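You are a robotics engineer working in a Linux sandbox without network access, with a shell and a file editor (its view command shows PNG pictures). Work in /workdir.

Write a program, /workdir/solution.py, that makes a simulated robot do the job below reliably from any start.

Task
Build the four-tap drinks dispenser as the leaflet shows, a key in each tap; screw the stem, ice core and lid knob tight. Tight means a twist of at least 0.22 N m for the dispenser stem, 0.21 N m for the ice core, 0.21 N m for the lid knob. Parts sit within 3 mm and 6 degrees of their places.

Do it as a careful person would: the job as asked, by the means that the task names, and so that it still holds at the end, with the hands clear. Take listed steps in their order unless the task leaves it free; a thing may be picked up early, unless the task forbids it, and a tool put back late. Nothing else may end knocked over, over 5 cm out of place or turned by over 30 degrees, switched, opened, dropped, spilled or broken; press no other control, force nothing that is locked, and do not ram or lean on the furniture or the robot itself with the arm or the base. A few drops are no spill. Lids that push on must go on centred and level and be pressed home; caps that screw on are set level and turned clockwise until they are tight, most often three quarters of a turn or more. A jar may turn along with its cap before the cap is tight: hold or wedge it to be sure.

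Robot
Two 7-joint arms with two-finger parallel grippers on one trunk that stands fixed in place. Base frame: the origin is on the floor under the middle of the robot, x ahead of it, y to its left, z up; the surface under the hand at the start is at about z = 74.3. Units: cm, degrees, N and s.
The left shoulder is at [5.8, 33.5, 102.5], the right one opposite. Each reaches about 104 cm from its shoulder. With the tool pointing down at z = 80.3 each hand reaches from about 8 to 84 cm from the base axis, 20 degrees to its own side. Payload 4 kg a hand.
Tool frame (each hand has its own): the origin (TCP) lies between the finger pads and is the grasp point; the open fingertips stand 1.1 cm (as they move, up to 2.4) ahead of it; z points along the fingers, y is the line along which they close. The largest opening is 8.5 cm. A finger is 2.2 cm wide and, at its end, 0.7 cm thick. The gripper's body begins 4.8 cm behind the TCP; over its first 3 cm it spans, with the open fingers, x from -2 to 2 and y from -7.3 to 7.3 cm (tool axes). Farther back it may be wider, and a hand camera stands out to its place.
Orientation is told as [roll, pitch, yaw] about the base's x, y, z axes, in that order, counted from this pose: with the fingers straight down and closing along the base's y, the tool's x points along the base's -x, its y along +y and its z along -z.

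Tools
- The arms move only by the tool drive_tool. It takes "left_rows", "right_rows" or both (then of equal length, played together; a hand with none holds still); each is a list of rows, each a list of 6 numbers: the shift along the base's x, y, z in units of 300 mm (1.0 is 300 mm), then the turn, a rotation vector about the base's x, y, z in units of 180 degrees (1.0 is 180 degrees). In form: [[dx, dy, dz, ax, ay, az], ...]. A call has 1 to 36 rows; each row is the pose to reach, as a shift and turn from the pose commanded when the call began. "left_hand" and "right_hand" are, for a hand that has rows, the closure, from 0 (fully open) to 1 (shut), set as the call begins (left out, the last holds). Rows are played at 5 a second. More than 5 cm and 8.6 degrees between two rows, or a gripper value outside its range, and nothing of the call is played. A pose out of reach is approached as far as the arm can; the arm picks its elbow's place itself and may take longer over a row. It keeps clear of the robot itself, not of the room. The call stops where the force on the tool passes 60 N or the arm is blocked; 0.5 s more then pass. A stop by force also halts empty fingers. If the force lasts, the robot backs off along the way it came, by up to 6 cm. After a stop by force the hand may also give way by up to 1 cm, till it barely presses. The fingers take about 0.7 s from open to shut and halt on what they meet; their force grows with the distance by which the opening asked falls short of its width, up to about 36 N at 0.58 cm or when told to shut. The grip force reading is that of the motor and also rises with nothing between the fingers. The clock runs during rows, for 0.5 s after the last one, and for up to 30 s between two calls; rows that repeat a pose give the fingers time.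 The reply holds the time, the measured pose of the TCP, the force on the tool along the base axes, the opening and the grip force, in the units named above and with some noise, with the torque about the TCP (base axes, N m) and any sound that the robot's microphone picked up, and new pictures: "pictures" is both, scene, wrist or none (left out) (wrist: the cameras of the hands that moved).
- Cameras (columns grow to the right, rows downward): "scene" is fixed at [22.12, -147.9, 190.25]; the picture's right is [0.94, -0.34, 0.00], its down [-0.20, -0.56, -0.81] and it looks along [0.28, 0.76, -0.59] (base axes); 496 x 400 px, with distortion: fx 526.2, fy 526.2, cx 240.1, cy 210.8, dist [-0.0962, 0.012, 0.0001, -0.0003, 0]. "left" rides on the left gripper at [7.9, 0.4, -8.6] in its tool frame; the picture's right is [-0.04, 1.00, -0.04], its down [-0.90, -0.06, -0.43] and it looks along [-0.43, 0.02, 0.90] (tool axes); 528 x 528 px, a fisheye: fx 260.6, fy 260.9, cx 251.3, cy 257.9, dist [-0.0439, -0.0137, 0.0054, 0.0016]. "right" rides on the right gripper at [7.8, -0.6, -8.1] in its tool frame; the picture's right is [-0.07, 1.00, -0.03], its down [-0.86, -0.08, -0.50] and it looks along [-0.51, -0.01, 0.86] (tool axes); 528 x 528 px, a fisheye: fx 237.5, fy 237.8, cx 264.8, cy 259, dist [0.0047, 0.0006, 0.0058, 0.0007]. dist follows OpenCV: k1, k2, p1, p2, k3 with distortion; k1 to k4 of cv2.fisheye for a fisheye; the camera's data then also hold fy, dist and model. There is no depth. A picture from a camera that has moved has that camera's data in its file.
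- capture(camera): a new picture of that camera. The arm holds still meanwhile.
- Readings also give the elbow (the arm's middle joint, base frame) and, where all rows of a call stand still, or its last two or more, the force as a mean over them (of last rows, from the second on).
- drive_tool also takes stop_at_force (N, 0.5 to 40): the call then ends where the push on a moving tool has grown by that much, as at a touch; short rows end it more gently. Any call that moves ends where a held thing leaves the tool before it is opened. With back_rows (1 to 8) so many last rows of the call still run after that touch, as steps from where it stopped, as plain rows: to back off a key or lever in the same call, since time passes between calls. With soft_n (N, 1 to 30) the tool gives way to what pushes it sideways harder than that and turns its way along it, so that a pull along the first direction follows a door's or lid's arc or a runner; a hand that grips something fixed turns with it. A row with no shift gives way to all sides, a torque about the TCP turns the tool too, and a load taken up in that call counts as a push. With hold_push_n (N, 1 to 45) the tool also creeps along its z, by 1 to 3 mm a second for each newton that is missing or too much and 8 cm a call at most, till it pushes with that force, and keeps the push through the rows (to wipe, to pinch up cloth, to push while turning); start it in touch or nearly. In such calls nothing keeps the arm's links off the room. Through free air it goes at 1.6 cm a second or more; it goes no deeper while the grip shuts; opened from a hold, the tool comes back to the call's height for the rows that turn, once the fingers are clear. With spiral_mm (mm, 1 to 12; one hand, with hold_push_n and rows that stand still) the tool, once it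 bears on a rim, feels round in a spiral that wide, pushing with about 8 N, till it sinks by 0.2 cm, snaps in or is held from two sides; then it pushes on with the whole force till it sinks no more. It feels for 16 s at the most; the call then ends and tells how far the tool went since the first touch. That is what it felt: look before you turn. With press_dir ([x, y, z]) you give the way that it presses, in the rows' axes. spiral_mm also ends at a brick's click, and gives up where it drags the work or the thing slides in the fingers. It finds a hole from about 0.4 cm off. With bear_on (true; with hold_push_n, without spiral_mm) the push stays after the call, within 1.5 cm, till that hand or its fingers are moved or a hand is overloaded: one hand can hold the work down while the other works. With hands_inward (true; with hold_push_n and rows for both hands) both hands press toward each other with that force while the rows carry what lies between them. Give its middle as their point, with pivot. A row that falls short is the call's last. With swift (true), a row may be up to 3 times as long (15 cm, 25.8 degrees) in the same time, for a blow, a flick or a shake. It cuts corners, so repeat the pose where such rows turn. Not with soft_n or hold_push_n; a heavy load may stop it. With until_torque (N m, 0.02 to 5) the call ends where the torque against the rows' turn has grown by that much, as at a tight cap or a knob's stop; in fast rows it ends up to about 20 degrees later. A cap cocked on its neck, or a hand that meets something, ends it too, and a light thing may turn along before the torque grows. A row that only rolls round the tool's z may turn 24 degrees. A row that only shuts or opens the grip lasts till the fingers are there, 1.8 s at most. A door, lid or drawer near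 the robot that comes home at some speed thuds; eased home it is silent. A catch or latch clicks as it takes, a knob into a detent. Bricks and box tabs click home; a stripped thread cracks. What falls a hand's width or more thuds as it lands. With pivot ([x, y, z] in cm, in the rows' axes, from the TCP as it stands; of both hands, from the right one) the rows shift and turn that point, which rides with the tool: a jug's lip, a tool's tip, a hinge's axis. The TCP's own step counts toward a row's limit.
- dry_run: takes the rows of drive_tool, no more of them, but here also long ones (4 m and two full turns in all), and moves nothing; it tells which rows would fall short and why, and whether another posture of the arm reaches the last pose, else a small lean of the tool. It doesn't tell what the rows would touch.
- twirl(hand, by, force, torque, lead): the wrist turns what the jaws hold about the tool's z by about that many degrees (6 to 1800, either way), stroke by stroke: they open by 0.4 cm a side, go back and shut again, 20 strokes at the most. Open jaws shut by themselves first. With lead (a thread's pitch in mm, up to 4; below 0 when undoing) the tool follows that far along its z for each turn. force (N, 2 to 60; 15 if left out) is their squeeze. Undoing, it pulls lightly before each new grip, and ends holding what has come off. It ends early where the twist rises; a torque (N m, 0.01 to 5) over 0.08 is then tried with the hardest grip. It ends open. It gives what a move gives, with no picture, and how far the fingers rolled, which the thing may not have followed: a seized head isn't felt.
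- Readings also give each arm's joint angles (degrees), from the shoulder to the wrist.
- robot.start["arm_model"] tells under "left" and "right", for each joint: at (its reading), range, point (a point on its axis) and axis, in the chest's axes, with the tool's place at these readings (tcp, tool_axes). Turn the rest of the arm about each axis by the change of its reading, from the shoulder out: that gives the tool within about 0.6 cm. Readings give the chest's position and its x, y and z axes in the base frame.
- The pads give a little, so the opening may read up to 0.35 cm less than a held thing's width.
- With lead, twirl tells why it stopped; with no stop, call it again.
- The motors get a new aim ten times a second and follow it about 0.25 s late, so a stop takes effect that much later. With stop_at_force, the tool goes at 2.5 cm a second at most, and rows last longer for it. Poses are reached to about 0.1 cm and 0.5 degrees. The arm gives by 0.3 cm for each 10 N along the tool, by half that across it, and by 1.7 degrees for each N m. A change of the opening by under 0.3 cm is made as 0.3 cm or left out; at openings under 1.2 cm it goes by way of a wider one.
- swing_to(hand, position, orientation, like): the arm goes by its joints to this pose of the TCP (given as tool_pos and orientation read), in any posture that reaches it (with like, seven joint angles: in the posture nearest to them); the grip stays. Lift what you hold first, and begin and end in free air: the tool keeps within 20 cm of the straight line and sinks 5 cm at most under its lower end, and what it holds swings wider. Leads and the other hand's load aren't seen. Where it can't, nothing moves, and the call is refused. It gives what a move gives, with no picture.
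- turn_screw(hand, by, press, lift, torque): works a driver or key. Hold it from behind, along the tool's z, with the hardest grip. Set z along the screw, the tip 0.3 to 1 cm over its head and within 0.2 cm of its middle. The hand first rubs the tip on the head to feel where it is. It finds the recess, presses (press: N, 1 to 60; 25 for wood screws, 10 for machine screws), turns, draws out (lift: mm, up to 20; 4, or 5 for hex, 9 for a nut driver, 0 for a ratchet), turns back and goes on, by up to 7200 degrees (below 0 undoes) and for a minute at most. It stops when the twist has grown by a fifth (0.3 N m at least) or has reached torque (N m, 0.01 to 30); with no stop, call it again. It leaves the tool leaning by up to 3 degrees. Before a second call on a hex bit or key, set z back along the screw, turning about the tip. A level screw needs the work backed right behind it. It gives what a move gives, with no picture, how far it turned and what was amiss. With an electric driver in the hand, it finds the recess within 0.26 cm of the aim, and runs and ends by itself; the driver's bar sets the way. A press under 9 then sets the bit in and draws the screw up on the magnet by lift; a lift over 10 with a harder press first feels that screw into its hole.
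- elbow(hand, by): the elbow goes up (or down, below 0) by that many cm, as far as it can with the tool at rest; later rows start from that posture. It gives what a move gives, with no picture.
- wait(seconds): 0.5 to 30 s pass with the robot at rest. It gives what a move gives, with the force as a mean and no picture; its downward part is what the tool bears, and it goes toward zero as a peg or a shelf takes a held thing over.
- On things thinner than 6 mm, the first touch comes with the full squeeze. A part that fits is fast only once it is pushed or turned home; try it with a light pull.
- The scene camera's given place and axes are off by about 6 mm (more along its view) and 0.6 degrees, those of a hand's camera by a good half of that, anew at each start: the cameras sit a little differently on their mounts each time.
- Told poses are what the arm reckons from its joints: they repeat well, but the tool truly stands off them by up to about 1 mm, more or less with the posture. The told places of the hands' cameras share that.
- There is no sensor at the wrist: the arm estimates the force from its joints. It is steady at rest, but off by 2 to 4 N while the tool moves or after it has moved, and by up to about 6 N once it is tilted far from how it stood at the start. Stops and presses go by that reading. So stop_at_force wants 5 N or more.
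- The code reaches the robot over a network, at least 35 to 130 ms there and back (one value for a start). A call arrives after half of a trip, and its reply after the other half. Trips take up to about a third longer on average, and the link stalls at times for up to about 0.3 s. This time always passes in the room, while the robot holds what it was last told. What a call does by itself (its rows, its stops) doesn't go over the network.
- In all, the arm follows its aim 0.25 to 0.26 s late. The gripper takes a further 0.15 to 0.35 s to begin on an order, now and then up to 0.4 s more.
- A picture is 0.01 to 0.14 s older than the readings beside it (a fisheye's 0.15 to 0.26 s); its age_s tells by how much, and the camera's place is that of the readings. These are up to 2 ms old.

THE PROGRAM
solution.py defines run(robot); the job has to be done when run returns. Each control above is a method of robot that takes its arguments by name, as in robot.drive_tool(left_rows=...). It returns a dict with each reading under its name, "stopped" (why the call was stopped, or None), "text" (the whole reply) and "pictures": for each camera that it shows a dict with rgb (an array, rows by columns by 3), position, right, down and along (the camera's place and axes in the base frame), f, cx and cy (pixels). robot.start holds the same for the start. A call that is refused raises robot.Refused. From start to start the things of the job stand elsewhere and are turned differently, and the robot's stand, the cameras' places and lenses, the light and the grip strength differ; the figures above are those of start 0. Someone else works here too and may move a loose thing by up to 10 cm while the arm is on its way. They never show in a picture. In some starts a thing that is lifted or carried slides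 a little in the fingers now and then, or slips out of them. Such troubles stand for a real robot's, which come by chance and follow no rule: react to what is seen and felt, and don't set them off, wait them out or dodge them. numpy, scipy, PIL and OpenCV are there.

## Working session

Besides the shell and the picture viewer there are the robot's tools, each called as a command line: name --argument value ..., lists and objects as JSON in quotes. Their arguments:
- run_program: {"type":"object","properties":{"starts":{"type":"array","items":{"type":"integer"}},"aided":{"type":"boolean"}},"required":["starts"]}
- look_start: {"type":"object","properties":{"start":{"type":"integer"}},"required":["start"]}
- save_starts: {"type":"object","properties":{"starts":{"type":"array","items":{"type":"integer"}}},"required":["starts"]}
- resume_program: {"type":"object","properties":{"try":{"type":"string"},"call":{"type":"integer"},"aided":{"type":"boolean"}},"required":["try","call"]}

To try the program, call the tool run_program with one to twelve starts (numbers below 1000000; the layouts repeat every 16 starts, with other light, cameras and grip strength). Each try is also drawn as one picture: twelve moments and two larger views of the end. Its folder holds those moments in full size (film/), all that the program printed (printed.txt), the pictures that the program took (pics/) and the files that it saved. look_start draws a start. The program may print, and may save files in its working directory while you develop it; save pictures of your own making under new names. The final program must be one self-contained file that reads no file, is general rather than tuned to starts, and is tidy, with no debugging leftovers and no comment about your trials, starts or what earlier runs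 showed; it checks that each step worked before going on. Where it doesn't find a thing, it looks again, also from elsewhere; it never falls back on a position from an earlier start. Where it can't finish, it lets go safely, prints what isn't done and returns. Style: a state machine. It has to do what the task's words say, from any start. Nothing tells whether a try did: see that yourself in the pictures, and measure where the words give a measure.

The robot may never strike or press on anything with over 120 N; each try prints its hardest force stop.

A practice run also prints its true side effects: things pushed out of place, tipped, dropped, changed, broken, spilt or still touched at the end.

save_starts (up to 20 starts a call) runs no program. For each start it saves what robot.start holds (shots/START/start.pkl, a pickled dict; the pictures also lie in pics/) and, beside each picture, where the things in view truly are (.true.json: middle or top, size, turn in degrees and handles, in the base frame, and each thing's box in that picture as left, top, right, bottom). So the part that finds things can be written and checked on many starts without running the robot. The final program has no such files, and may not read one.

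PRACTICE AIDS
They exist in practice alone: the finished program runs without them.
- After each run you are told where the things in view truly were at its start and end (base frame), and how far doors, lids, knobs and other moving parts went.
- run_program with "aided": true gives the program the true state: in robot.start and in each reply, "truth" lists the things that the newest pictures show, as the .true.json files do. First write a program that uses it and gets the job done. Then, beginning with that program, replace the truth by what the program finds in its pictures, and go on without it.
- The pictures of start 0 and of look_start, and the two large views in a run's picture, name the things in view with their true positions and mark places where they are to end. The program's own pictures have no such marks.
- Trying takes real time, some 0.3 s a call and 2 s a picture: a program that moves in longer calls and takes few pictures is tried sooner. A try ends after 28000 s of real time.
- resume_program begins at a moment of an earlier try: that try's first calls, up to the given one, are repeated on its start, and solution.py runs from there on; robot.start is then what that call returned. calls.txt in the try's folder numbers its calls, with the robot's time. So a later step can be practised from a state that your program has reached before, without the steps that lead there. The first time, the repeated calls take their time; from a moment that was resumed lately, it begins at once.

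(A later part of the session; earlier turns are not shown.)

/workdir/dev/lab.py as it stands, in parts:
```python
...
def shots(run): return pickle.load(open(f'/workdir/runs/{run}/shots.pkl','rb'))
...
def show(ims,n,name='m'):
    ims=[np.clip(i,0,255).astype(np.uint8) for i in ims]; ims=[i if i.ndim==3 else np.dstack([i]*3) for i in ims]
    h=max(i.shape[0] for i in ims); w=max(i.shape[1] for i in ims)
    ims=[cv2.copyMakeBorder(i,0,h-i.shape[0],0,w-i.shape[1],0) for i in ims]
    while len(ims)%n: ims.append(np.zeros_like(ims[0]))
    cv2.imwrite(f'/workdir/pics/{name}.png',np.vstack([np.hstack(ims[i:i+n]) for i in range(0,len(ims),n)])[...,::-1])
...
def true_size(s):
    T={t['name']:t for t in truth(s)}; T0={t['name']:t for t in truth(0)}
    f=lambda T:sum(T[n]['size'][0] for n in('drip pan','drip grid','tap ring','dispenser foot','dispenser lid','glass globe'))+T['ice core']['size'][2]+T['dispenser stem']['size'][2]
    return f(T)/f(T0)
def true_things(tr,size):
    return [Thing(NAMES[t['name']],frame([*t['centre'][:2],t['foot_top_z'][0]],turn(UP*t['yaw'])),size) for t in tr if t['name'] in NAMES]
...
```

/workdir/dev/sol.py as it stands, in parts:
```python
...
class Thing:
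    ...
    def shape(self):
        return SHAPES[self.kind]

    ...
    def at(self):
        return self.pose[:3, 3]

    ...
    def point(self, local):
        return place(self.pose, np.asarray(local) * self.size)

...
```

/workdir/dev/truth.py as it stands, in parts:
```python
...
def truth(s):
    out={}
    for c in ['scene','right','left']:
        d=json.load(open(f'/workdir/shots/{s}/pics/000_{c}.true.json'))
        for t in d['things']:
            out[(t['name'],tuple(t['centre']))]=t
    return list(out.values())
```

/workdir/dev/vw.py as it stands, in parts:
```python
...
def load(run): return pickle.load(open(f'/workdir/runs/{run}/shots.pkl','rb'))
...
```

```bash
cd /workdir && cat dev/src/40_fit.py dev/lab.py dev/truth.py dev/t_cal.py dev/t_model.py; cat solution.py
```

```text
# ---------------------------------------------------------------- fitting shapes to pictures

@dataclass(eq=False)
class Thing:
    """A part at its true size, where it is believed to be."""
    kind: str
    pose: np.ndarray
    size: float
    match: float = 0.0

    @property
    def shape(self):
        return SHAPES[self.kind]

    @property
    def at(self):
        return self.pose[:3, 3]

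    @property
    def middle(self):
        return self.point(UP * self.shape.height / 2)

    @property
    def top(self):
        return self.point(UP * self.shape.height)

    def point(self, local):
        return place(self.pose, np.asarray(local) * self.size)

    def local(self, points):
        return (points - self.at) @ self.pose[:3, :3] / self.size

    def moved(self, pose):
        return Thing(self.kind, pose, self.size)

    def edges(self, view, others=()):
        """The edge points that the view shows, and the picture's direction across each."""
        points, tangents = self.shape.edges(self.local(view.eye))
        points, tangents = self.point(points), tangents @ self.pose[:3, :3].T
        shown = view.sees(points)
        for other in others:
            shown &= ~other.shape.hides(other.local(points), other.local(view.eye))
        points = points[shown]
        along = unit(view.project(points + 0.01 * tangents[shown]) - view.project(points))
        return points, along[:, ::-1] * [1, -1]


def edge_support(view, points, across):
    """For each edge point, from -1 to 1: has the picture an edge of that direction there?"""
    doubled = np.stack([across[:, 0] ** 2 - across[:, 1] ** 2, 2 * across[:, 0] * across[:, 1]], -1)
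    return (sample(view.directions, view.project(points)) * doubled).sum(-1)


def match(thing, views, others=()):
    support = np.concatenate([edge_support(view, *thing.edges(view, others)) for view in views])
    return float(support.sum() / (len(support) + 10))


def shifts_within(reach, step, axes=np.eye(3)[:2]):
    steps = np.arange(-round(reach / step), round(reach / step) + 1) * step
    shifts = np.array(list(product(steps, repeat=len(axes)))) @ axes
    return shifts[np.linalg.norm(shifts, axis=1) <= reach + 1e-6]


def search(guesses, views, shifts, others=(), keep=1):
    """The guesses that match best, each moved by its best shift."""
    found = []
    for guess in guesses:
        total, count = np.zeros(len(shifts)), 10
        for view in views:
            points, across = guess.edges(view, others)
            thin = slice(None, None, len(points) // 150 + 1)
            total += edge_support(view, points[thin] + shifts[:, None], across[thin]).sum(1)
            count += len(points[thin])
        found.append(guess.moved(shifted(guess.pose, shifts[total.argmax()])))
        found[-1].match = total.max() / count
    return sorted(found, key=lambda thing: -thing.match)[:keep]


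def pixel_slopes(view, points):
    """How each point's pixel moves with its place: an array of 2 x 3 matrices."""
    return np.stack([view.project(points + 0.01 * e) - view.project(points) for e in np.eye(3)], -1) / 0.01


def motions(points, pivot, axes=np.eye(3)):
    """How points move per cm along, and per degree about, three axes: 3 x 6 matrices."""
    slides = np.broadcast_to(axes.T, (len(points), 3, 3))
    turns = np.stack([np.cross(axis, points - pivot) for axis in axes], -1)
    return np.concatenate([slides, np.radians(turns)], -1)


def edge_offsets(view, points, across, reach):
    """How many pixels off the nearest clear edge lies from each point, and how clear it is."""
    steps = np.arange(-2 * reach - 1, 2 * reach + 1.1, 0.5)
    line = view.project(points)[:, None] + steps[:, None] * across[:, None]
    along = (across[:, ::-1] * [1, -1])[:, None]
    profile = sum(sample(view.smooth, line + k * along) for k in (-1.2, 0, 1.2)) / 3
    slope = np.linalg.norm(profile[:, 2:] - profile[:, :-2], axis=-1)
    before, here, after = slope[:, :-2], slope[:, 1:-1], slope[:, 2:]
    clear = here ** 2 / (here ** 2 + (view.grain + 1.5) ** 2)
    appeal = clear * here ** 0.4 * np.exp(-0.5 * (steps[2:-2] / reach) ** 2) * ((here >= before) & (here > after))
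    best = np.arange(len(points)), appeal.argmax(1)
    fine = 0.25 * (before - after)[best] / np.minimum((before + after - 2 * here)[best], -1e-6)
    return steps[2:-2][best[1]] + np.clip(fine, -0.25, 0.25), clear[best] * (appeal[best] > 0)


def refine(thing, views, spread, others=(), axes=np.eye(3), pivot=None):
    """Move a thing onto the pictures' edges; spread tells how freely it may shift and turn."""
    pivot = thing.middle if pivot is None else pivot
    stiffness, moved = 1 / np.maximum(spread, 1e-4) ** 2, np.zeros(6)
    for reach in (2.0, 1.5, 1.0, 1.0):
        normal, pull = np.diag(stiffness), -stiffness * moved
        for view in views:
            points, across = thing.edges(view, others)
            if len(points):
                offset, clear = edge_offsets(view, points, across, reach)
                rows = np.einsum("ni,nij,njk->nk", across, pixel_slopes(view, points), motions(points, pivot, axes))
                weight = clear / (1 + (offset / (0.6 * reach)) ** 2) ** 2
                normal, pull = normal + (rows.T * weight) @ rows, pull + (rows.T * weight) @ offset
        step = np.linalg.solve(normal, pull)
        moved += step
        thing = thing.moved(shifted(turned(thing.pose, step[3:] @ axes, pivot), step[:3] @ axes))
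        pivot = pivot + step[:3] @ axes
    thing.match = match(thing, views, others)
    return thing


# ---------------------------------------------------------------- the grid's dots as a gauge

DOT_RINGS = ((12, 2.866), (18, 4.102), (24, 5.338), (30, 6.574))
DOT_HEIGHT = 1.15
DOTS = np.array([r * heading(360 * k / n) + DOT_HEIGHT * UP for n, r in DOT_RINGS for k in range(n)])


def bright_dots(view, middle, reach):
    """Light dots on a dark ground, on the level plane through the middle."""
    step = 0.07
    ground = level_grid(middle - reach, middle + reach, step, middle[2])
    grey = sample(view.rgb, view.project(ground)).mean(2)
    blob = cv2.GaussianBlur(grey, (0, 0), 0.16 / step) - cv2.GaussianBlur(grey, (0, 0), 0.26 / step)
    i, j = np.nonzero(((blob == ndimage.maximum_filter(blob, 11)) & (blob > 4))[9:-9, 9:-9])
    i, j = i + 9, j + 9
    ring = np.array([heading(a)[:2] for a in range(0, 360, 30)]) * 0.6 / step
    around = sample(grey, np.c_[j, i][:, None] + ring)
    rise = grey[i, j] - around.mean(1)
    good = (rise > 0.3 * grey[i, j]) & (np.ptp(around, axis=1) < 0.45 * rise)
    i, j = i[good], j[good]
    dots = ground[i, j]
    for axis, (di, dj) in enumerate(((1, 0), (0, 1))):
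        before, after = blob[i - di, j - dj], blob[i + di, j + dj]
        dots[:, axis] += step * 0.5 * (before - after) / (before + after - 2 * blob[i, j] - 1e-6)
    return dots[view.sees(dots, margin=0.3)]


def read_dots(view, grid, reach=1.5):
    """The grid as this view alone places it, and the (dot numbers, pixels) that it shows."""
    middle = grid.point(DOT_HEIGHT * UP)
    dots = bright_dots(view, middle, 7.8 + reach)
    if len(dots) < 16:
        return None
    centres = middle + shifts_within(reach, 0.12)
    radii = np.linalg.norm(dots - centres[:, None], axis=-1)
    sizes = grid.size * np.linspace(0.94, 1.06, 7)
    rings = (radii / sizes[:, None, None] - DOT_RINGS[0][1]) / (DOT_RINGS[1][1] - DOT_RINGS[0][1])
    fit = (np.cos(2 * np.pi * rings) * (np.abs(rings - 1.5) < 1.9)).sum(-1)
    s, c = np.unravel_index(fit.argmax(), fit.shape)
    counts = np.array([n for n, _ in DOT_RINGS])[np.clip(np.round(rings[s, c]), 0, 3).astype(int)]
    angles = np.arctan2(dots[:, 1] - centres[c, 1], dots[:, 0] - centres[c, 0])
    yaws = bearing(grid.pose[:3, 0]) + np.arange(-30, 30, 0.5)
    yaw = yaws[np.cos(counts * (angles - np.radians(yaws)[:, None])).sum(1).argmax()]
    seen = Thing(grid.kind, frame(centres[c] - DOT_HEIGHT * sizes[s] * UP, turn(UP * yaw)), sizes[s])
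    off, number = cKDTree(seen.point(DOTS)).query(dots)
    good = off < 0.3
    if good.sum() < max(16, 0.7 * (radii[c] < 7).sum()):
        return None
    seen.pose = shifted(seen.pose, (dots[good] - seen.point(DOTS[number[good]])).mean(0))
    return seen, number[good], view.project(dots[good])


def calibrate(sessions, mounts, size):
    """Solve for the cameras' mounts, the parts' size and the grid's places.

    A session is a grid and the views in which it stood still. Each view may be a
    little off by the arm's own error. Grids and mounts are updated in place.
    """
    sides, sightings = list(mounts), []
    for n, (grid, views) in enumerate(sessions):
        for view in views:
            view.remount(mounts[view.side])
            reading = read_dots(view, grid)
            if reading:
                grid.pose = frame(grid.at, reading[0].pose[:3, :3])
                sightings.append((n, view, *reading[1:]))
    spread = np.r_[[0.35] * 12, 0.03, [0.05] * 6, [5.0] * 4 * len(sessions)]
    offsets = np.zeros((2, 3))
    for _ in range(4):
        state = np.r_[mounts[sides[0]], mounts[sides[1]], size - 1, offsets.ravel(), np.zeros(4 * len(sessions))]
        normal, pull = np.diag(1 / spread ** 2), -state / spread ** 2
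        for n, view, number, pixels in sightings:
            grid, k = sessions[n][0], sides.index(view.side)
            view.remount(mounts[view.side])
            points = grid.point(DOTS[number]) + offsets[k]
            moves = np.zeros((len(points), 3, len(spread) + 6))
            moves[..., 6 * k:6 * k + 6] = motions(points, view.eye, view.axes) * [-1, -1, -1, 1, 1, 1]
            moves[..., 12] = (points - grid.at) / size
            moves[..., 13 + 3 * k:16 + 3 * k] = np.eye(3)
            moves[..., 19 + 4 * n:23 + 4 * n] = motions(points, grid.at)[..., [0, 1, 2, 5]]
            moves[..., -6:] = motions(points, view.tool[:3, 3]) * [0.03, 0.03, 0.03, 0.07, 0.07, 0.07]
            miss = pixels - view.project(points)
            trust = 3 / (1 + ((miss - np.median(miss, axis=0)) ** 2).sum(1))
            rows = (pixel_slopes(view, points) @ moves * trust[:, None, None]).reshape(2 * len(points), -1)
            rows, own = rows[:, :-6], rows[:, -6:]
            rest = rows - own @ np.linalg.solve(own.T @ own + np.eye(6), own.T @ rows)
            normal, pull = normal + rest.T @ rows, pull + rest.T @ (miss * trust[:, None]).ravel()
        step = np.linalg.solve(normal, pull)
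        for k, side in enumerate(sides):
            mounts[side] += step[6 * k:6 * k + 6]
        size += step[12]
        offsets += step[13:19].reshape(2, 3)
        for n, (grid, _) in enumerate(sessions):
            grid.pose = shifted(turned(grid.pose, UP * step[22 + 4 * n]), step[19 + 4 * n:22 + 4 * n])
            grid.size = size
    for _, views in sessions:
        for view in views:
            view.remount(mounts[view.side])
    return size, [view for _, view, _, _ in sightings]


import sys,pickle,glob,os; sys.path.insert(0,'/workdir/dev')
from sol import *
import sol
np.set_printoptions(precision=2,suppress=True,linewidth=200)
def shots(run): return pickle.load(open(f'/workdir/runs/{run}/shots.pkl','rb'))
def view(s,mount=np.zeros(6)):
    if 'picture' in s: return View(s['picture'],s['side'],s['tool'],s['gap'],mount)
    h=s['cam']; r=s['read']
    return View(s,h,frame(r[h+'_tool_pos'],Rotation.from_euler('xyz',r[h+'_orientation'],degrees=True).as_matrix()@FINGERS_DOWN),r[h+'_finger_gap'],mount)
def show(ims,n,name='m'):
    ims=[np.clip(i,0,255).astype(np.uint8) for i in ims]; ims=[i if i.ndim==3 else np.dstack([i]*3) for i in ims]
    h=max(i.shape[0] for i in ims); w=max(i.shape[1] for i in ims)
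    ims=[cv2.copyMakeBorder(i,0,h-i.shape[0],0,w-i.shape[1],0) for i in ims]
    while len(ims)%n: ims.append(np.zeros_like(ims[0]))
    cv2.imwrite(f'/workdir/pics/{name}.png',np.vstack([np.hstack(ims[i:i+n]) for i in range(0,len(ims),n)])[...,::-1])
NAMES={'dispenser foot':'foot','drip pan':'drip pan','drip grid':'drip grid','tap ring':'tap ring','tap key':'key','rubber seal':'seal','glass globe':'globe','strainer ring':'strainer','dispenser lid':'lid','dispenser stem':'stem','ice core':'ice core','lid knob':'knob','key block':'key block'}
from truth import truth
def true_size(s):
    T={t['name']:t for t in truth(s)}; T0={t['name']:t for t in truth(0)}
    f=lambda T:sum(T[n]['size'][0] for n in('drip pan','drip grid','tap ring','dispenser foot','dispenser lid','glass globe'))+T['ice core']['size'][2]+T['dispenser stem']['size'][2]
    return f(T)/f(T0)
def true_things(tr,size):
    return [Thing(NAMES[t['name']],frame([*t['centre'][:2],t['foot_top_z'][0]],turn(UP*t['yaw'])),size) for t in tr if t['name'] in NAMES]
def overlay(v,things,px=440,others=(),pad=14):
    P=np.vstack([v.project(t.point(t.shape.skin)) for t in things[:1]]); lo=P.min(0)-pad; hi=P.max(0)+pad; w=(hi-lo).max(); lo=(lo+hi)/2-w/2; k=px/w
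    im=cv2.warpAffine(v.rgb,np.array([[k,0,-lo[0]*k],[0,k,-lo[1]*k]]),(px,px),flags=cv2.INTER_CUBIC); im=np.clip(im,0,255).astype(np.uint8)
    for t,col in zip(things,[(255,0,255),(0,255,255),(255,0,0)]*9):
        for p in v.project(t.edges(v,[o for o in others if o is not t])[0]): cv2.circle(im,tuple(np.round((p-lo)*k*8).astype(int)),8,col,-1,cv2.LINE_AA,3)
    return im
import json,glob,pickle
def truth(s):
    out={}
    for c in ['scene','right','left']:
        d=json.load(open(f'/workdir/shots/{s}/pics/000_{c}.true.json'))
        for t in d['things']:
            out[(t['name'],tuple(t['centre']))]=t
    return list(out.values())
from lab import *
import time
for s in (0,1,2,3,4,5,7):
    S=shots(f'012_start{s}'); V=[view(x) for x in S]; ts=true_size(s)
    tg=[t for t in true_things(truth(s),ts) if t.kind=='drip grid'][0]
    g=Thing('drip grid',frame([*(tg.at[:2]+.3),74.]),1.0); m={'left':np.zeros(6),'right':np.zeros(6)}; t0=time.time()
    size,used=calibrate([(g,V)],m,1.0)
    print(s,round(size/ts,4),g.at-tg.at,[v.side[0] for v in used],m['left'],m['right'],round(time.time()-t0,1))
V=[view(x) for x in shots('012_start0')]; g=Thing('drip grid',frame([73.2,10.8,74.]),1.0); g2=Thing('drip grid',frame([69.3,-21.9,76.1]),1.0)
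V+=[view(x) for x in shots('004_start0')[4:11]]
V2=[view(p) for p in shots('006_start0') if p['tag'] in('spin','shift','tilt')]
m={'left':np.zeros(6),'right':np.zeros(6)}
size,used=calibrate([(g,V),(g2,V2)],m,1.0); print(size,g.at,g2.at,len(used),m); pickle.dump((m,size),open('mount0.pkl','wb'))
ring=np.repeat(range(4),[12,18,24,30]); acc=[]
for v in V2+V[8:]:
    gg=g2 if v in V2 else g
    seen,n,px=read_dots(v,gg); d=v.rays(px); z=gg.point(DOT_HEIGHT*UP)[2]; P=v.eye+d*((z-v.eye[2])/d[:,2])[:,None]
    r=np.linalg.norm((P-seen.at)[:,:2],axis=1); acc.append([r[ring[n]==k].mean() for k in range(4)])
print(np.round(np.mean(acc,0),3).tolist(),np.std(acc,0))
from lab import *
m,_=pickle.load(open('mount0.pkl','rb'))
data={}
for run in('003_start0','004_start0','005_start0','010_start0','011_start0'):
    for p in shots(run):
        if run>'009' and not p['tag'].endswith('pre'): continue
        if run=='005_start0': continue
        v=view(p,m[p['cam']])
        for t in true_things(p['truth'],1.0):
            if t.at[2]<75.6 and np.linalg.norm(t.middle-v.eye)<15+2.2*max(t.shape.radius,t.shape.height/2) and v.sees(t.point(t.shape.skin)).mean()>.9:
                data.setdefault((t.kind,tuple(t.at)),(t,[]))[1].append(v)
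best={}
for (k,_),(t,V) in data.items():
    if k not in best or len(V)>len(best[k][1]): best[k]=(t,V)
ims=[]
for k,(t,V) in best.items():
    if len(sys.argv)>1 and k not in sys.argv[1:]: continue
    f=refine(t,V,np.array([.3,.3,.01,0,0,2 if t.shape.folds else 0])); print(k,len(V),f.at-t.at,round(f.match,2))
    V.sort(key=lambda v:np.linalg.norm(t.middle-v.eye)); V=sorted(V[:5],key=lambda v:unit(v.eye-t.middle)[2])
    for v in ([V[0],V[-1]] if len(sys.argv)==1 else [V[0],V[len(V)//2],V[-1]]):
        g=refine(f,[v],np.array([.05,.05,.03,0,0,0])); ims.append(overlay(v,[g],320 if len(sys.argv)==1 else 330,pad=5))
show(ims,6)
"""Builds the four-tap drinks dispenser in the leaflet's order.

The hand cameras find each part by fitting a model of its shape to the edges
in their pictures. A state machine takes every part through find, grasp, carry,
insert, screw, release and check. Lengths are in cm, angles in degrees, and
poses are 4 x 4 matrices in the base frame unless a name says otherwise.
"""
import math
from dataclasses import dataclass, field
from functools import lru_cache
from itertools import product

import cv2
import numpy as np
from scipy import ndimage
from scipy.optimize import least_squares
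from scipy.spatial import cKDTree
from scipy.spatial.transform import Rotation

UP = np.array([0.0, 0.0, 1.0])
FINGERS_DOWN = np.diag([-1.0, 1.0, -1.0])


class Setback(Exception):
    """A step did not work and has to be tried anew."""


class Slipped(Setback):
    """The held part has left the fingers."""


# ---------------------------------------------------------------- geometry

def unit(v):
    return v / (np.linalg.norm(v, axis=-1, keepdims=True) + 1e-12)


def wrap(angle, period=360.0):
    return (angle + period / 2) % period - period / 2


def heading(angle):
    return np.array([math.cos(math.radians(angle)), math.sin(math.radians(angle)), 0.0])


def bearing(v):
    return math.degrees(math.atan2(v[1], v[0]))


def turn(vector):
    return Rotation.from_rotvec(vector, degrees=True).as_matrix()


def turn_vector(matrix):
    return Rotation.from_matrix(matrix).as_rotvec(degrees=True)


def frame(position=(0, 0, 0), rotation=None):
    pose = np.eye(4)
    pose[:3, 3] = position
    if rotation is not None:
        pose[:3, :3] = rotation
    return pose


def place(pose, points):
    return np.asarray(points, float) @ pose[:3, :3].T + pose[:3, 3]


def shifted(pose, by):
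    return frame(by) @ pose


def turned(pose, vector, about=None):
    """The pose turned by a rotation vector about a point, by default its origin."""
    about = pose[:3, 3] if about is None else about
    return frame(about, turn(vector)) @ frame(-about) @ pose


def lean(pose):
    """The angle between the pose's z axis and the vertical."""
    return math.degrees(math.acos(np.clip(pose[2, 2], -1, 1)))


def uprighted(pose):
    return turned(pose, unit(np.cross(pose[:3, 2], UP)) * lean(pose))


def apart(a, b):
    """The level distance between two poses."""
    return float(np.linalg.norm(a[:2, 3] - b[:2, 3]))


def tool_axes(yaw, tilt=0.0):
    """Fingers down, tilted about the closing line so that the camera rises, then yawed."""
    return turn(UP * yaw) @ turn([0, tilt, 0]) @ FINGERS_DOWN


def sample(image, pixels):
    """Interpolated values of an image at an array of (column, row) places."""
    flat = np.asarray(pixels, np.float32).reshape(-1, 2)
    padded = np.resize(flat, (len(flat) // 512 + 1, 512, 2))
    values = cv2.remap(image, padded, None, cv2.INTER_LINEAR)
    return values.reshape(-1, *image.shape[2:])[:len(flat)].reshape(*pixels.shape[:-1], *image.shape[2:])


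# ---------------------------------------------------------------- the gripper's shape

FULL_GAP = 8.5
WRIST_BACK = 31.0


def fingertip(gap):
    """How far the fingertips stand ahead of the TCP at this opening."""
    return math.sqrt(5.715 ** 2 - (gap / 2 - 0.52) ** 2) - 3.27


@lru_cache(maxsize=None)
def hand_balls(gap):
    """Balls (x, y, z, radius) in the tool frame that fill the hand and the wrist."""
    half, tip = gap / 2, fingertip(gap)
    finger = [(x, half + 0.37, tip - z, 0.42) for x in (-0.75, 0, 0.75) for z in np.linspace(0.35, 3.5, 6)]
    finger += [(0, half + 0.7, tip - z, 0.7) for z in (1.4, 2.3, 3.2)]
    for (y0, z0), (y1, z1), xs in (((half + 0.8, tip - 4.5), (1.3, -7.7), (-1.25, 0, 1.25)),
                                   ((half + 2.2, tip - 4.8), (6.0, tip - 9.0), (-0.7, 0.7))):
        finger += [(x, y0 + (y1 - y0) * t, z0 + (z1 - z0) * t, 0.8) for x in xs for t in np.linspace(0, 1, 5)]
    finger += [(0, 0.9, -6.8, 2.1), (0, 3.2, -8.3, 2.0), (6.8, 3.0, -15.3, 2.2)]
    body = [(0, 0, -10.0, 3.2), (-4.2, 0, -10.0, 2.4), (6.8, 0, -15.3, 2.2), (8.2, 0, -9.9, 2.3)]
    body += [(0, 0, -z, 4.2) for z in (12.5, 16, 20, 24)] + [(0, 0, -28, 5.0), (0, 0, -WRIST_BACK, 6.0)]
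    return np.array(finger + [(x, -y, z, r) for x, y, z, r in finger] + body)


import pickle
def run(robot):
    last=robot.start; shots=[]
    def pose(h): return frame(last[h+'_tool_pos'],Rotation.from_euler('xyz',last[h+'_orientation'],degrees=True).as_matrix()@FINGERS_DOWN)
    state={h:np.r_[last[h+'_tool_pos'],0,0] for h in('left','right')}
    def go(tag,grip=1,**goals):
        nonlocal last
        n=max(max(math.ceil(np.linalg.norm(np.array(g[:3])-state[h][:3])/4.6),math.ceil(np.linalg.norm(np.array(g[3:])-state[h][3:])/8)) for h,g in goals.items())
        a={}
        for h,g in goals.items():
            P=pose(h); rows=[]
            for i in list(range(1,n+1))+[n,n]:
                q=state[h]+(np.array(g)-state[h])*i/n
                rows.append([float(v) for v in np.r_[(q[:3]-P[:3,3])/30,turn_vector(tool_axes(*q[3:])@P[:3,:3].T)/180]])
            a[h+'_rows']=rows; a[h+'_hand']=grip; state[h]=np.array(g,float)
        last=robot.drive_tool(pictures='wrist',**a)
        for h in goals:
            print(tag,h[0],last['time_s'],round(float(np.linalg.norm(pose(h)[:3,3]-state[h][:3])),1),np.round(last[h+'_joint angles']).astype(int),last[h+'_grasp_force'],last['stopped'] or '',file=log)
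            shots.append(dict(tag=tag,side=h,picture=dict(last['pictures'][h]),tool=pose(h),gap=last[h+'_finger_gap'],truth=last.get('truth')))
    log=open('log.txt','w')
    go('survey',left=[50,30,104,170,28],right=[50,-22,104,-170,28])
    go('survey',left=[76,30,103,180,30],right=[76,-26,103,-180,30])
    go('survey',left=[74,2,102,165,34],right=[74,-56,103,-190,30])
    go('survey',left=[50,2,104,165,28],right=[48,-54,104,-190,28])
    pickle.dump(shots,open('shots.pkl','wb')); log.close()
```

```bash
cd /workdir && cat dev/base.py dev/exp.py dev/vw.py; ls runs runs/011_start0 pics; cat shots/0/pics/000_scene.true.json | head -c 3000
```

```text
import math, pickle, time
import numpy as np, cv2
from scipy.spatial.transform import Rotation as Rot
R0=np.diag([-1.,1.,-1.])
def rpy(r,p,y): return Rot.from_euler('xyz',[r,p,y],degrees=True).as_matrix()@R0
class Cam:
    def __init__(s,p):
        s.p=np.array(p['position'],float); s.R=np.array([p['right'],p['down'],p['along']],float)
        s.f=np.array([p['f'],p.get('fy',p['f'])]); s.c=np.array([p['cx'],p['cy']]); s.d=np.array(p.get('dist',[0]*5),float)
        s.fish=p.get('model')=='fisheye'; s.rgb=p.get('rgb')
    def proj(s,P):
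        q=(np.asarray(P,float)-s.p)@s.R.T
        if s.fish:
            r=np.hypot(q[...,0],q[...,1])+1e-12; t=np.arctan2(r,q[...,2]); t2=t*t; k=s.d
            td=t*(1+t2*(k[0]+t2*(k[1]+t2*(k[2]+t2*k[3]))))
            return q[...,:2]*(td/r)[...,None]*s.f+s.c
        x=q[...,0]/q[...,2]; y=q[...,1]/q[...,2]; r2=x*x+y*y; k1,k2,p1,p2,k3=s.d
        g=1+r2*(k1+r2*(k2+r2*k3))
        return np.stack([x*g+2*p1*x*y+p2*(r2+2*x*x),y*g+p1*(r2+2*y*y)+2*p2*x*y],-1)*s.f+s.c
    def ray(s,uv):
        m=(np.asarray(uv,float)-s.c)/s.f; rd=np.hypot(m[...,0],m[...,1])+1e-12; k=s.d
        if s.fish:
            t=rd.copy()
            for _ in range(12):
                t2=t*t; t=rd/(1+t2*(k[0]+t2*(k[1]+t2*(k[2]+t2*k[3]))))
            q=np.concatenate([m*(np.sin(t)/rd)[...,None],np.cos(t)[...,None]],-1)
        else:
            r=rd.copy()
            for _ in range(12): r=rd/(1+r*r*(k[0]+r*r*(k[1]+r*r*k[4])))
            q=np.concatenate([m*(r/rd)[...,None],np.ones_like(r)[...,None]],-1); q/=np.linalg.norm(q,axis=-1,keepdims=True)
        return q@s.R
    def onz(s,uv,z):
        d=s.ray(uv); return s.p+d*((z-s.p[2])/d[...,2])[...,None]
class Bot:
    def __init__(s,robot):
        s.r=robot; s.last=robot.start; s.shots=[]
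        s.P={h:np.array(s.last[h+'_tool_pos'],float) for h in('left','right')}
        s.R={h:rpy(*s.last[h+'_orientation']) for h in('left','right')}
    def sync(s,h):
        s.P[h]=np.array(s.last[h+'_tool_pos'],float); s.R[h]=rpy(*s.last[h+'_orientation'])
    def show(s,h,tag=''):
        l=s.last
        print(tag,h,'t',l['time_s'],'cmd',np.round(s.P[h],2),'pos',l[h+'_tool_pos'],l[h+'_orientation'],'F',l[h+'_ft_force'],'T',l[h+'_ft_torque'],'gap',l[h+'_finger_gap'],l[h+'_grasp_force'],l[h+'_joint angles'],'STOP' if l['stopped'] else '',l['stopped'] or '')
    def move(s,h,P=None,R=None,step=4.5,ang=8,grip=None,hold=0,**kw):
        P=s.P[h] if P is None else np.array(P,float); R=s.R[h] if R is None else R
        while True:
            d=P-s.P[h]; w=Rot.from_matrix(R@s.R[h].T).as_rotvec()
            n=max(1,math.ceil(np.linalg.norm(d)/step),math.ceil(math.degrees(np.linalg.norm(w))/ang))
            m=min(n,36-hold)
            rows=[list(map(float,np.r_[d*i/n/30,w*i/n/math.pi])) for i in range(1,m+1)]
            rows+=[rows[-1]]*hold
            a={h+'_rows':rows}
            if grip is not None: a[h+'_hand']=grip
            s.last=s.r.drive_tool(**a,**kw)
            s.P[h]=s.P[h]+d*m/n; s.R[h]=Rot.from_rotvec(w*m/n).as_matrix()@s.R[h]
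            if s.last['stopped']:
                s.show(h,'stopped'); s.sync(h); return s.last
            if np.linalg.norm(s.P[h]-s.last[h+'_tool_pos'])>.3 and np.linalg.norm(s.last[h+'_ft_force'])<6:
                s.show(h,'SHORT'); s.sync(h); return s.last
            if m==n: return s.last
    def snap(s,c,tag=''):
        r=s.r.capture(camera=c); p=dict(r['pictures'][c]); p['tag']=tag; p['cam']=c; p['truth']=r.get('truth')
        p['read']={k:v for k,v in s.last.items() if k not in('pictures','text','arm_model','truth')}
        s.shots.append(p); pickle.dump(s.shots,open('shots.pkl','wb')); return p

def ori(yaw,tilt=0,side=0):
    return Rot.from_euler('xyz',[side,tilt,yaw],degrees=True).as_matrix()@R0
def wrist(h,P,R):
    return np.linalg.norm(np.array(P)-R[:,2]*30.95-[6,33 if h=='left' else -33,102.5])
CAM=np.array([7.85,0,-8.3])
def T(b,name,near=None):
    l=[t for t in (b.r.capture(camera='scene')['truth']) if t['name']==name]
    if near is not None: l.sort(key=lambda t:np.hypot(*(np.array(t['centre'][:2])-near)))
    if not l: print('  TRUE',name,'unseen'); return None
    t=l[0]; print('  TRUE',name,t['centre'],t['yaw'],'tilt',t['tilt'],t['foot_top_z']); return np.array(t['centre'])
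def tipz(gap): return 2.4-1.3*(gap/8.5)**2.6
def cl(gap): return float(np.clip(1-gap/8.5,0,1))
def extra(r):
    known=('left_','right_','chest','time_s','right joints','left joints')
    print('   >>',[l for l in r['text'].split('\n') if not l.startswith(known)])
def brief(s,h,tag=''):
    l=s.last
    print(tag,h[0],'t',l['time_s'],l[h+'_tool_pos'],l[h+'_orientation'],'F',l.get(h+'_mean force',l[h+'_ft_force']),'T',l[h+'_ft_torque'],'gap',l[h+'_finger_gap'],l[h+'_grasp_force'],'q',np.round(l[h+'_joint angles']).astype(int),l['stopped'] or '')
Bot.show=brief
def turn(b,h,P,y0,y1,tilt):
    n=math.ceil(abs(y1-y0)/120) or 1; P0=b.P[h].copy()
    for i in range(1,n+1): b.move(h,P0+(np.array(P)-P0)*i/n,ori(y0+(y1-y0)*i/n,tilt if i==n else 0))
Z=np.array([0,0,1.])
def spin(b,h,deg,per=20,dz=0,hold=0,**kw):
    n=math.ceil(abs(deg)/per); ax=b.R[h][:,2]
    rows=[list(map(float,np.r_[ax*dz*i/n/30,ax*deg*i/n/180])) for i in range(1,n+1)]
    b.last=b.r.drive_tool(**{h+'_rows':rows+[rows[-1]]*hold},**kw); b.sync(h); return b.last
def still(b,h,n=3,**kw):
    b.last=b.r.drive_tool(**{h+'_rows':[[0.]*6]*n},**kw); b.sync(h); return b.last
def yaws(b,*names):
    tr=b.r.capture(camera='scene')['truth']
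    return [(t['name'][-4:],t['yaw'],t['foot_top_z'][0]) for t in tr if t['name'].split()[-1] in names]
def TT(b,name,near=None,tag=None):
    l=[t for t in b.last['truth'] if t['name']==name]
    if near is not None: l.sort(key=lambda t:np.linalg.norm(np.array(t['centre'])-near))
    if not l: print('unseen',name); return None
    t=l[0]
    if tag: print('  ',tag,name,t['centre'],t['yaw'],'tilt',t['tilt'],t['foot_top_z'])
    return t
def pp(b,h,name,off,R,R2,goal,zc,zend,pre,grip=1,near=None,F=6,push=0):
    for k in range(3):
        b.last=b.r.capture(camera='scene') if 'truth' not in b.last else b.last
        c=np.array(TT(b,name,near)['centre']); P=np.array([c[0],c[1],74.3])+off-R[:,2]*1.8
        if k: b.move(h,grip=cl(pre),hold=4)
        b.move(h,[*b.P[h][:2],max(zc,b.P[h][2])]); b.move(h,[*P[:2],zc],R,grip=0); b.move(h,P+5*Z,hold=3); b.snap(h,name+' pre')
        c=np.array(TT(b,name,near)['centre']); P=np.array([c[0],c[1],74.3])+off-R[:,2]*1.8
        b.move(h,P+5*Z,grip=cl(pre),hold=3); b.move(h,P,step=2,hold=3)
        b.move(h,grip=grip,hold=5); print(name,'gap',b.last[h+'_finger_gap'],b.last[h+'_grasp_force'])
        if b.move(h,[*P[:2],zc],step=1.5,hold=3)['stopped']: continue
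        b.snap(h,name+' held'); t=TT(b,name,b.P[h],'held'); c=np.array(t['centre']); break
    else: raise SystemExit
    Q=np.array([*goal,0])-R2@R.T@(c-b.P[h]); Q[2]=zc
    if b.move(h,Q,R2,step=3,hold=3)['stopped']: raise SystemExit
    t=TT(b,name,b.P[h]); c=np.array(t['centre']); b.move(h,b.P[h]+[*(goal-c[:2]),0],hold=3); b.snap(h,name+' over')
    dz=t['foot_top_z'][0]-74.3-zend
    b.move(h,b.P[h]-dz*Z,step=.4,stop_at_force=F); TT(b,name,b.P[h],'down')
    if push: r=still(b,h,12,hold_push_n=push); extra(r); TT(b,name,b.P[h],'pushed')
    b.snap(h,name+' down')
    b.move(h,grip=cl(pre),hold=5); extra(b.last); b.sync(h); b.move(h,[*b.P[h][:2],zc],hold=3); b.snap(h,name+' after'); TT(b,name,b.P[h],'after')
def quiet(s,h,tag=''):
    l=s.last; print(tag,h[0],l[h+'_tool_pos'],'F',l.get(h+'_mean force',l[h+'_ft_force']),(l['stopped'] or '')[28:60])
import sys; sys.path.insert(0,'/workdir/dev')
from base import *
def load(run): return pickle.load(open(f'/workdir/runs/{run}/shots.pkl','rb'))
def grid(ims,n,name='m'):
    h=max(i.shape[0] for i in ims); w=max(i.shape[1] for i in ims)
    ims=[cv2.copyMakeBorder(i,0,h-i.shape[0],0,w-i.shape[1],0) for i in ims]
    while len(ims)%n: ims.append(np.zeros_like(ims[0]))
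    m=np.vstack([np.hstack(ims[i:i+n]) for i in range(0,len(ims),n)])
    cv2.imwrite(f'/workdir/pics/{name}.png',m[...,::-1])
def plane(c,o,u,v,w,h,ppc):
    a,b=np.meshgrid(np.arange(int(w*ppc))/ppc,np.arange(int(h*ppc))/ppc)
    uv=c.proj(np.array(o)+a[...,None]*np.array(u)+b[...,None]*np.array(v)).astype(np.float32)
    return cv2.remap(c.rgb,uv[...,0],uv[...,1],cv2.INTER_LANCZOS4)
def face(c,P,size,px=500):
    P=np.array(P,float); d=P-c.p; d/=np.linalg.norm(d)
    u=np.cross(d,[0,0,1.]); u/=np.linalg.norm(u); v=np.cross(d,u)
    return plane(c,P-u*size/2-v*size/2,u,v,size,size,px/size)
def ruled(im,ppc,x0,z0,step=1):
    im=im.copy()
    for k in range(-40,41,step):
        x=int((k-x0)*ppc); y=int((z0-k)*ppc)
        cv2.line(im,(x,0),(x,8),(255,0,0),1); cv2.putText(im,str(k),(x-5,20),0,.35,(255,0,0))
        cv2.line(im,(0,y),(8,y),(255,0,0),1); cv2.putText(im,str(k),(10,y+4),0,.35,(255,0,0))
        for j in range(-40,41,step): cv2.circle(im,(x,int((z0-j)*ppc)),1,(255,0,0),-1)
    return im
def side(p,x,y,z,w,h,ppc=50,below=1.5):
    c=Cam(p); d=np.array([x,y,0])-c.p*[1,1,0]; d/=np.linalg.norm(d); u=np.cross(d,[0,0,1.])
    return ruled(plane(c,np.array([x,y,z+h-below])-u*w/2,u,[0,0,-1],w,h,ppc),ppc,-w/2,h-below)
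def top(p,x,y,z,w,ppc=50):
    return ruled(plane(Cam(p),[x-w/2,y+w/2,z],[1,0,0],[0,-1,0],w,w,ppc),ppc,-w/2,w/2)
def rows(rr,name='m'):
    out=[]
    for r in rr:
        h=max(i.shape[0] for i in r); out.append(np.hstack([cv2.copyMakeBorder(i,0,h-i.shape[0],0,0,0) for i in r]))
    w=max(i.shape[1] for i in out)
    cv2.imwrite(f'/workdir/pics/{name}.png',np.vstack([cv2.copyMakeBorder(i,0,0,0,w-i.shape[1],0) for i in out])[...,::-1])
pics:
m.png

runs:
002_start1
003_start0
004_start0
005_start0
006_start0
007_start0
008_start0
009_start0
010_start0
011_start0
012_start0
012_start1
012_start2
012_start3
012_start4
012_start5
012_start6
012_start7

runs/011_start0:
calls.txt
film
film.png
pics
printed.txt
shots.pkl
solution.py
{"time_s": 0.0, "things": [{"name": "dispenser foot", "centre": [71.3, -7.8, 77.0], "size": [13.0, 13.0, 5.4], "yaw": -114.0, "tilt": 0, "foot_top_z": [74.3, 79.7], "box": [215, 211, 252, 235]}, {"name": "drip pan", "centre": [75.3, -27.5, 75.1], "size": [16.8, 16.8, 1.5], "yaw": -90.0, "tilt": 0, "foot_top_z": [74.3, 75.8], "box": [239, 236, 291, 272]}, {"name": "drip grid", "centre": [73.2, 10.8, 75.4], "size": [15.2, 15.2, 2.3], "yaw": -111.0, "tilt": 0, "foot_top_z": [74.3, 76.6], "box": [203, 182, 242, 205]}, {"name": "tap ring", "centre": [68.2, 26.7, 76.1], "size": [15.6, 15.6, 3.6], "yaw": -47.0, "tilt": 0, "foot_top_z": [74.3, 77.9], "box": [187, 159, 215, 185]}, {"name": "tap key", "centre": [55.8, -26.0, 76.5], "size": [2.5, 1.5, 3.6], "yaw": -32.0, "tilt": 0, "foot_top_z": [74.7, 78.3], "box": [203, 256, 211, 263]}, {"name": "tap key", "centre": [56.0, -30.2, 76.5], "size": [2.5, 1.5, 3.6], "yaw": -13.0, "tilt": 0, "foot_top_z": [74.7, 78.3], "box": [207, 265, 215, 272]}, {"name": "tap key", "centre": [56.1, -34.5, 76.5], "size": [2.5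, 1.5, 3.6], "yaw": -8.0, "tilt": 0, "foot_top_z": [74.7, 78.3], "box": [212, 273, 220, 281]}, {"name": "tap key", "centre": [56.2, -38.8, 76.5], "size": [2.5, 1.5, 3.6], "yaw": -117.0, "tilt": 0, "foot_top_z": [74.7, 78.3], "box": [218, 281, 223, 290]}, {"name": "rubber seal", "centre": [58.3, -7.2, 75.7], "size": [4.6, 4.6, 0.5], "yaw": 108.0, "tilt": 0, "foot_top_z": [75.4, 75.9], "box": [192, 223, 205, 232]}, {"name": "glass globe", "centre": [85.3, 32.3, 78.3], "size": [9.6, 9.6, 8.1], "yaw": -62.0, "tilt": 0, "foot_top_z": [74.3, 82.4], "box": [222, 140, 245, 167]}, {"name": "strainer ring", "centre": [67.7, -49.6, 75.1], "size": [8.2, 8.2, 1.5], "yaw": -69.0, "tilt": 0, "foot_top_z": [74.3, 75.8], "box": [255, 297, 283, 318]}, {"name": "dispenser lid", "centre": [80.6, -48.7, 76.2], "size": [10.1, 10.1, 3.7], "yaw": -85.0, "tilt": 0, "foot_top_z": [74.3, 78.0], "box": [291, 282, 324, 305]}, {"name": "dispenser stem", "centre": [55.2, 10.4, 80.1], "size": [3.4, 3.4, 11.5], "yaw": -95.0, "tilt": 0, "foot_top_z": [74.3, 85.8], "box": [172, 190, 180, 207]}, {"name": "ice core", "centre": [62.8, -38.5, 80.3], "size": [3.0, 3.0, 11.9], "yaw": -95.0, "tilt": 0, "foot_top_z": [74.3, 86.2], "box": [236, 258, 246, 290]}, {"name": "lid knob", "centre": [61.7, -29.6, 75.8], "size": [3.0, 3.0, 3.0], "yaw": -93.0, "tilt": 0, "foot_top_z": [74.3, 77.3], "box": [223, 260, 233, 271]}, {"name": "key block", "centre": [56.0, -32.4, 75.2], "size": [17.1, 3.8, 1.7], "yaw": -88.0, "tilt": 0, "foot_top_z": [74.3, 76.0], "box": [199, 258, 229, 298]}]}
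```

View /workdir/start0/pics/000_scene.png

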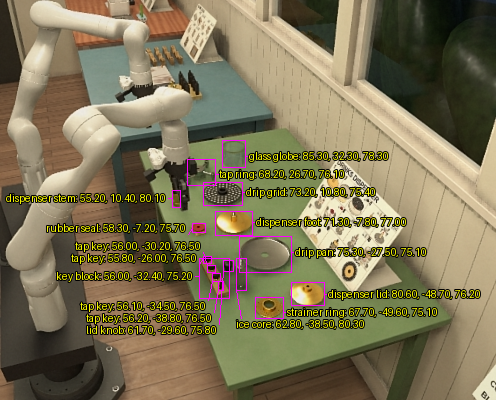

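```bash
cd /workdir/dev && python -c "
from lab import *
S=shots('012_start0')
show([x['picture']['rgb'] for x in S[0::2]]+[x['picture']['rgb'] for x in S[1::2]],4)
"
```

```text
(no output)
```

View /workdir/pics/m.png

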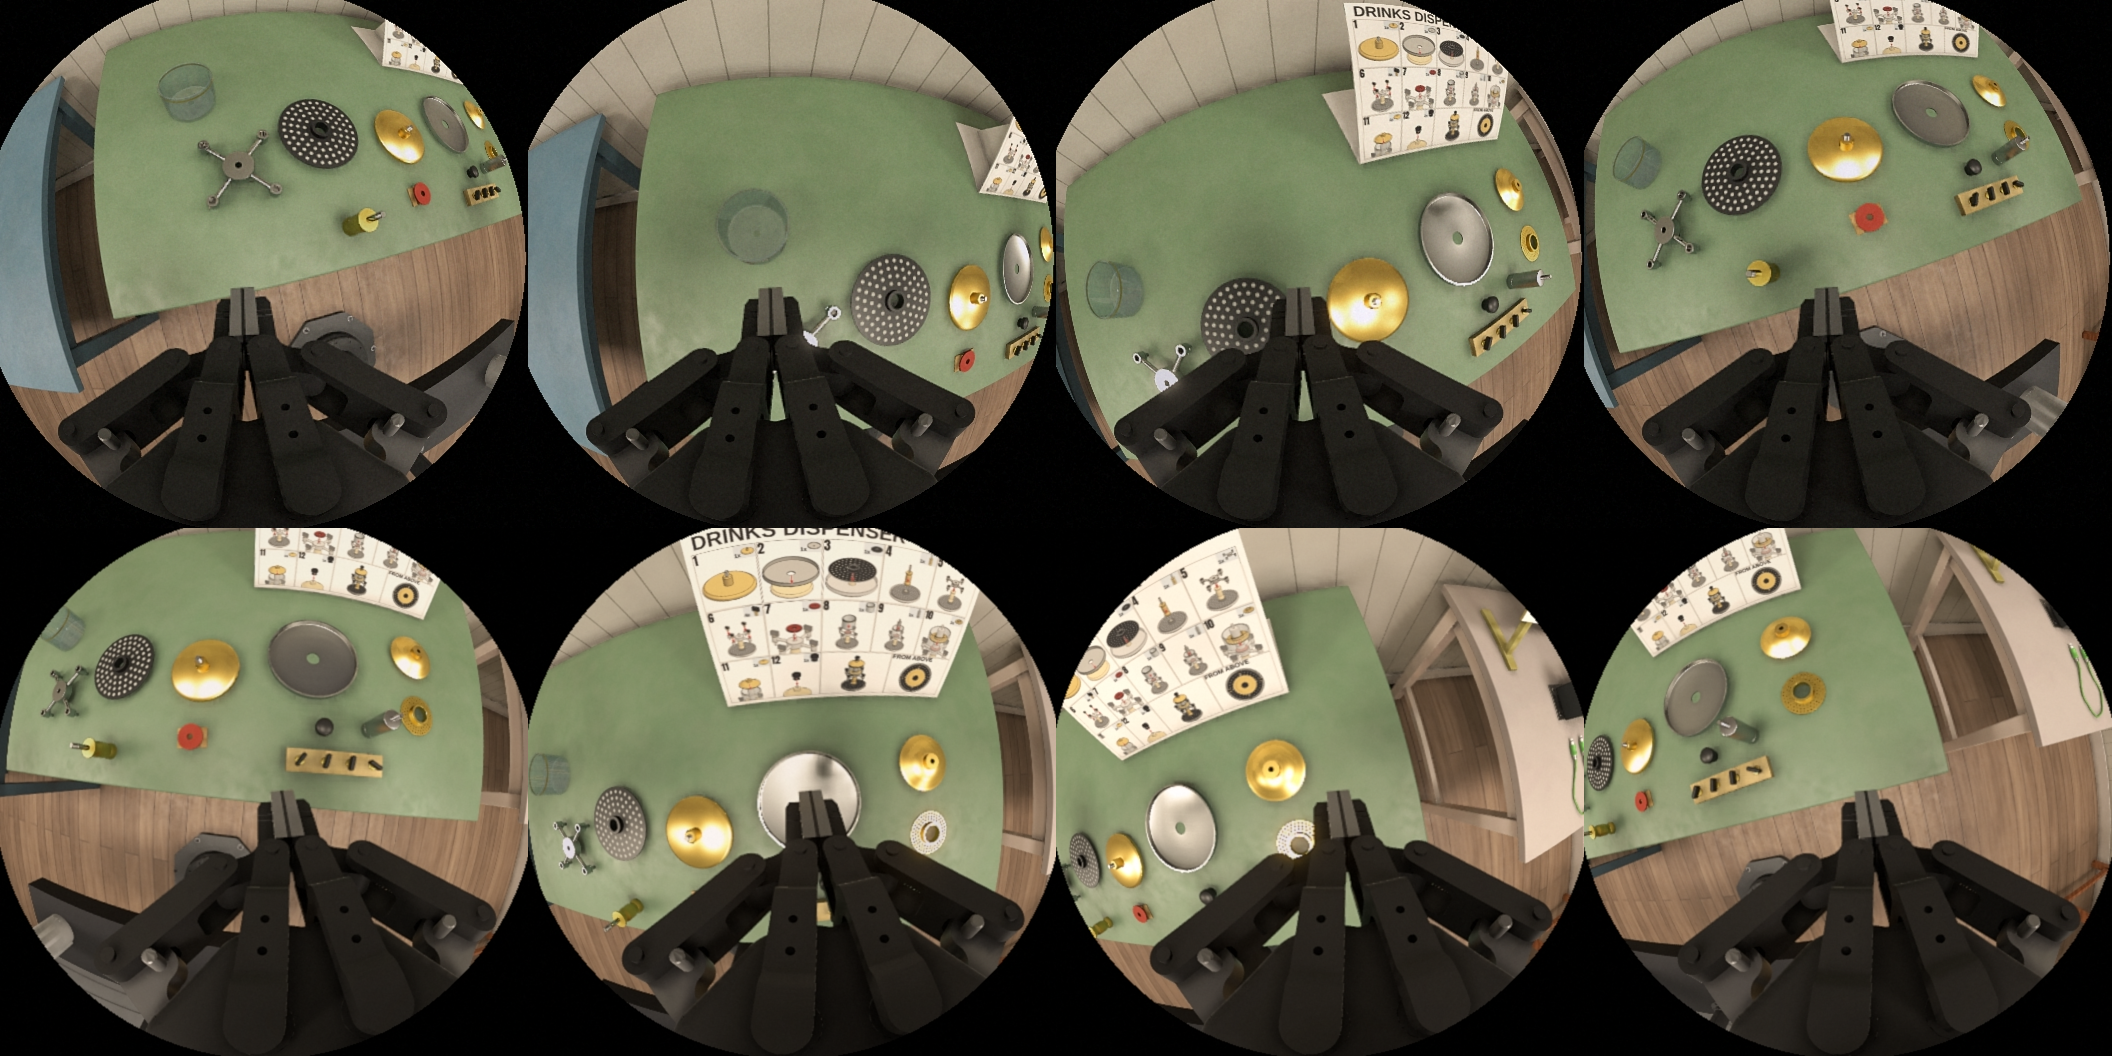

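```bash
cd /workdir/dev && cat > t_lay.py <<'E'
from lab import *
ims=[]
for s in range(16):
    k=4; im=np.full((260,500,3),255,np.uint8); P=lambda x,y:(int((50-y)*k),int((100-x)*k))
    for c in ((6,-33),(6,33)):
        for r,col in((60,(0,160,0)),(68,(200,200,0))): cv2.circle(im,P(*c),r*k,col,1)
    for t in true_things(truth(s),true_size(s)):
        if t.kind=='key block': cv2.polylines(im,[np.array([P(*t.point([a*8.5,b*1.9,0])[:2]) for a,b in((1,1),(1,-1),(-1,-1),(-1,1))])],True,(150,100,0))
        else: cv2.circle(im,P(*t.at[:2]),int(t.shape.radius*t.size*k),(255,0,0) if t.kind=='foot' else (0,0,0),1)
        if 'key' not in t.kind: cv2.putText(im,t.kind.split()[-1][:4],(P(*t.at[:2])[0]-12,P(*t.at[:2])[1]+3),0,.38,(0,0,255))
    cv2.putText(im,str(s),(5,15),0,.5,(0,0,0)); cv2.rectangle(im,(0,0),(499,259),(0,0,0)); ims.append(im)
show(ims,4)
E
python t_lay.py; python - <<'E'
import pickle
d=pickle.load(open('/workdir/shots/0/start.pkl','rb'))
print(d.keys()); 
import pprint; pprint.pprint(d['arm_model']['right'],width=200,compact=True); pprint.pprint(d['arm_model']['left'],width=200,compact=True)
E
```

```text
dict_keys(['stopped', 'text', 'time_s', 'left_tool_pos', 'left_orientation', 'left_ft_force', 'left_ft_torque', 'left_finger_gap', 'left_grasp_force', 'left_joint angles', 'left_elbow', 'right_tool_pos', 'right_orientation', 'right_ft_force', 'right_ft_torque', 'right_finger_gap', 'right_grasp_force', 'right_joint angles', 'right_elbow', 'chest position', 'chest axes', 'pictures', 'arm_model'])
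{'at': [-27.3, 35.2, -67.74, 87.3, 32.86, 79.59, 137.28],
 'axis': [[0.0, 0.0, 1.0], [0.4586, 0.8886, 0.0], [-0.5122, 0.2643, -0.8172], [-0.4983, 0.6835, 0.5334], [-0.7229, -0.6672, 0.1796], [-0.6783, 0.7348, -0.0003], [-0.0011, -0.0006, 1.0]],
 'point': [[6.0, -33.0, -12.84], [5.75, -33.48, 0.0], [16.24, -39.61, 17.19], [26.7, -44.73, 34.72], [41.44, -30.39, 31.32], [49.09, -23.31, 29.42], [49.1, -23.28, 12.67]],
 'range': [[-175.0, 175.0], [-126.0, 126.0], [-175.0, 175.0], [2.0, 145.0], [-175.0, 175.0], [-117.0, 117.0], [-175.0, 175.0]],
 'slides': [False, False, False, False, False, False, False],
 'tcp': [49.11, -23.28, -1.53],
 'tool_axes': [[-1.0, 0.0001, -0.0011], [0.0001, 1.0, 0.0006], [0.0011, 0.0006, -1.0]]}
{'at': [-20.01, 25.36, -49.27, 83.27, 19.28, 80.01, 150.2],
 'axis': [[0.0, 0.0, -1.0], [-0.3422, 0.9396, 0.0], [0.4024, 0.1465, 0.9037], [0.4202, 0.8474, -0.3245], [0.8549, -0.4897, -0.1716], [0.4971, 0.8677, 0.0007], [0.0021, -0.0003, -1.0]],
 'point': [[6.0, 33.0, -12.84], [5.82, 33.5, 0.0], [14.06, 37.19, 19.01], [22.26, 39.73, 38.23], [39.81, 28.98, 34.86], [48.86, 23.78, 33.04], [48.88, 23.76, 16.3]],
 'range': [[-175.0, 175.0], [-126.0, 126.0], [-175.0, 175.0], [2.0, 145.0], [-175.0, 175.0], [-117.0, 117.0], [-175.0, 175.0]],
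 'slides': [False, False, False, False, False, False, False],
 'tcp': [48.91, 23.76, 2.09],
 'tool_axes': [[-1.0, 0.0001, -0.0021], [0.0001, 1.0, -0.0003], [0.0021, -0.0003, -1.0]]}
```

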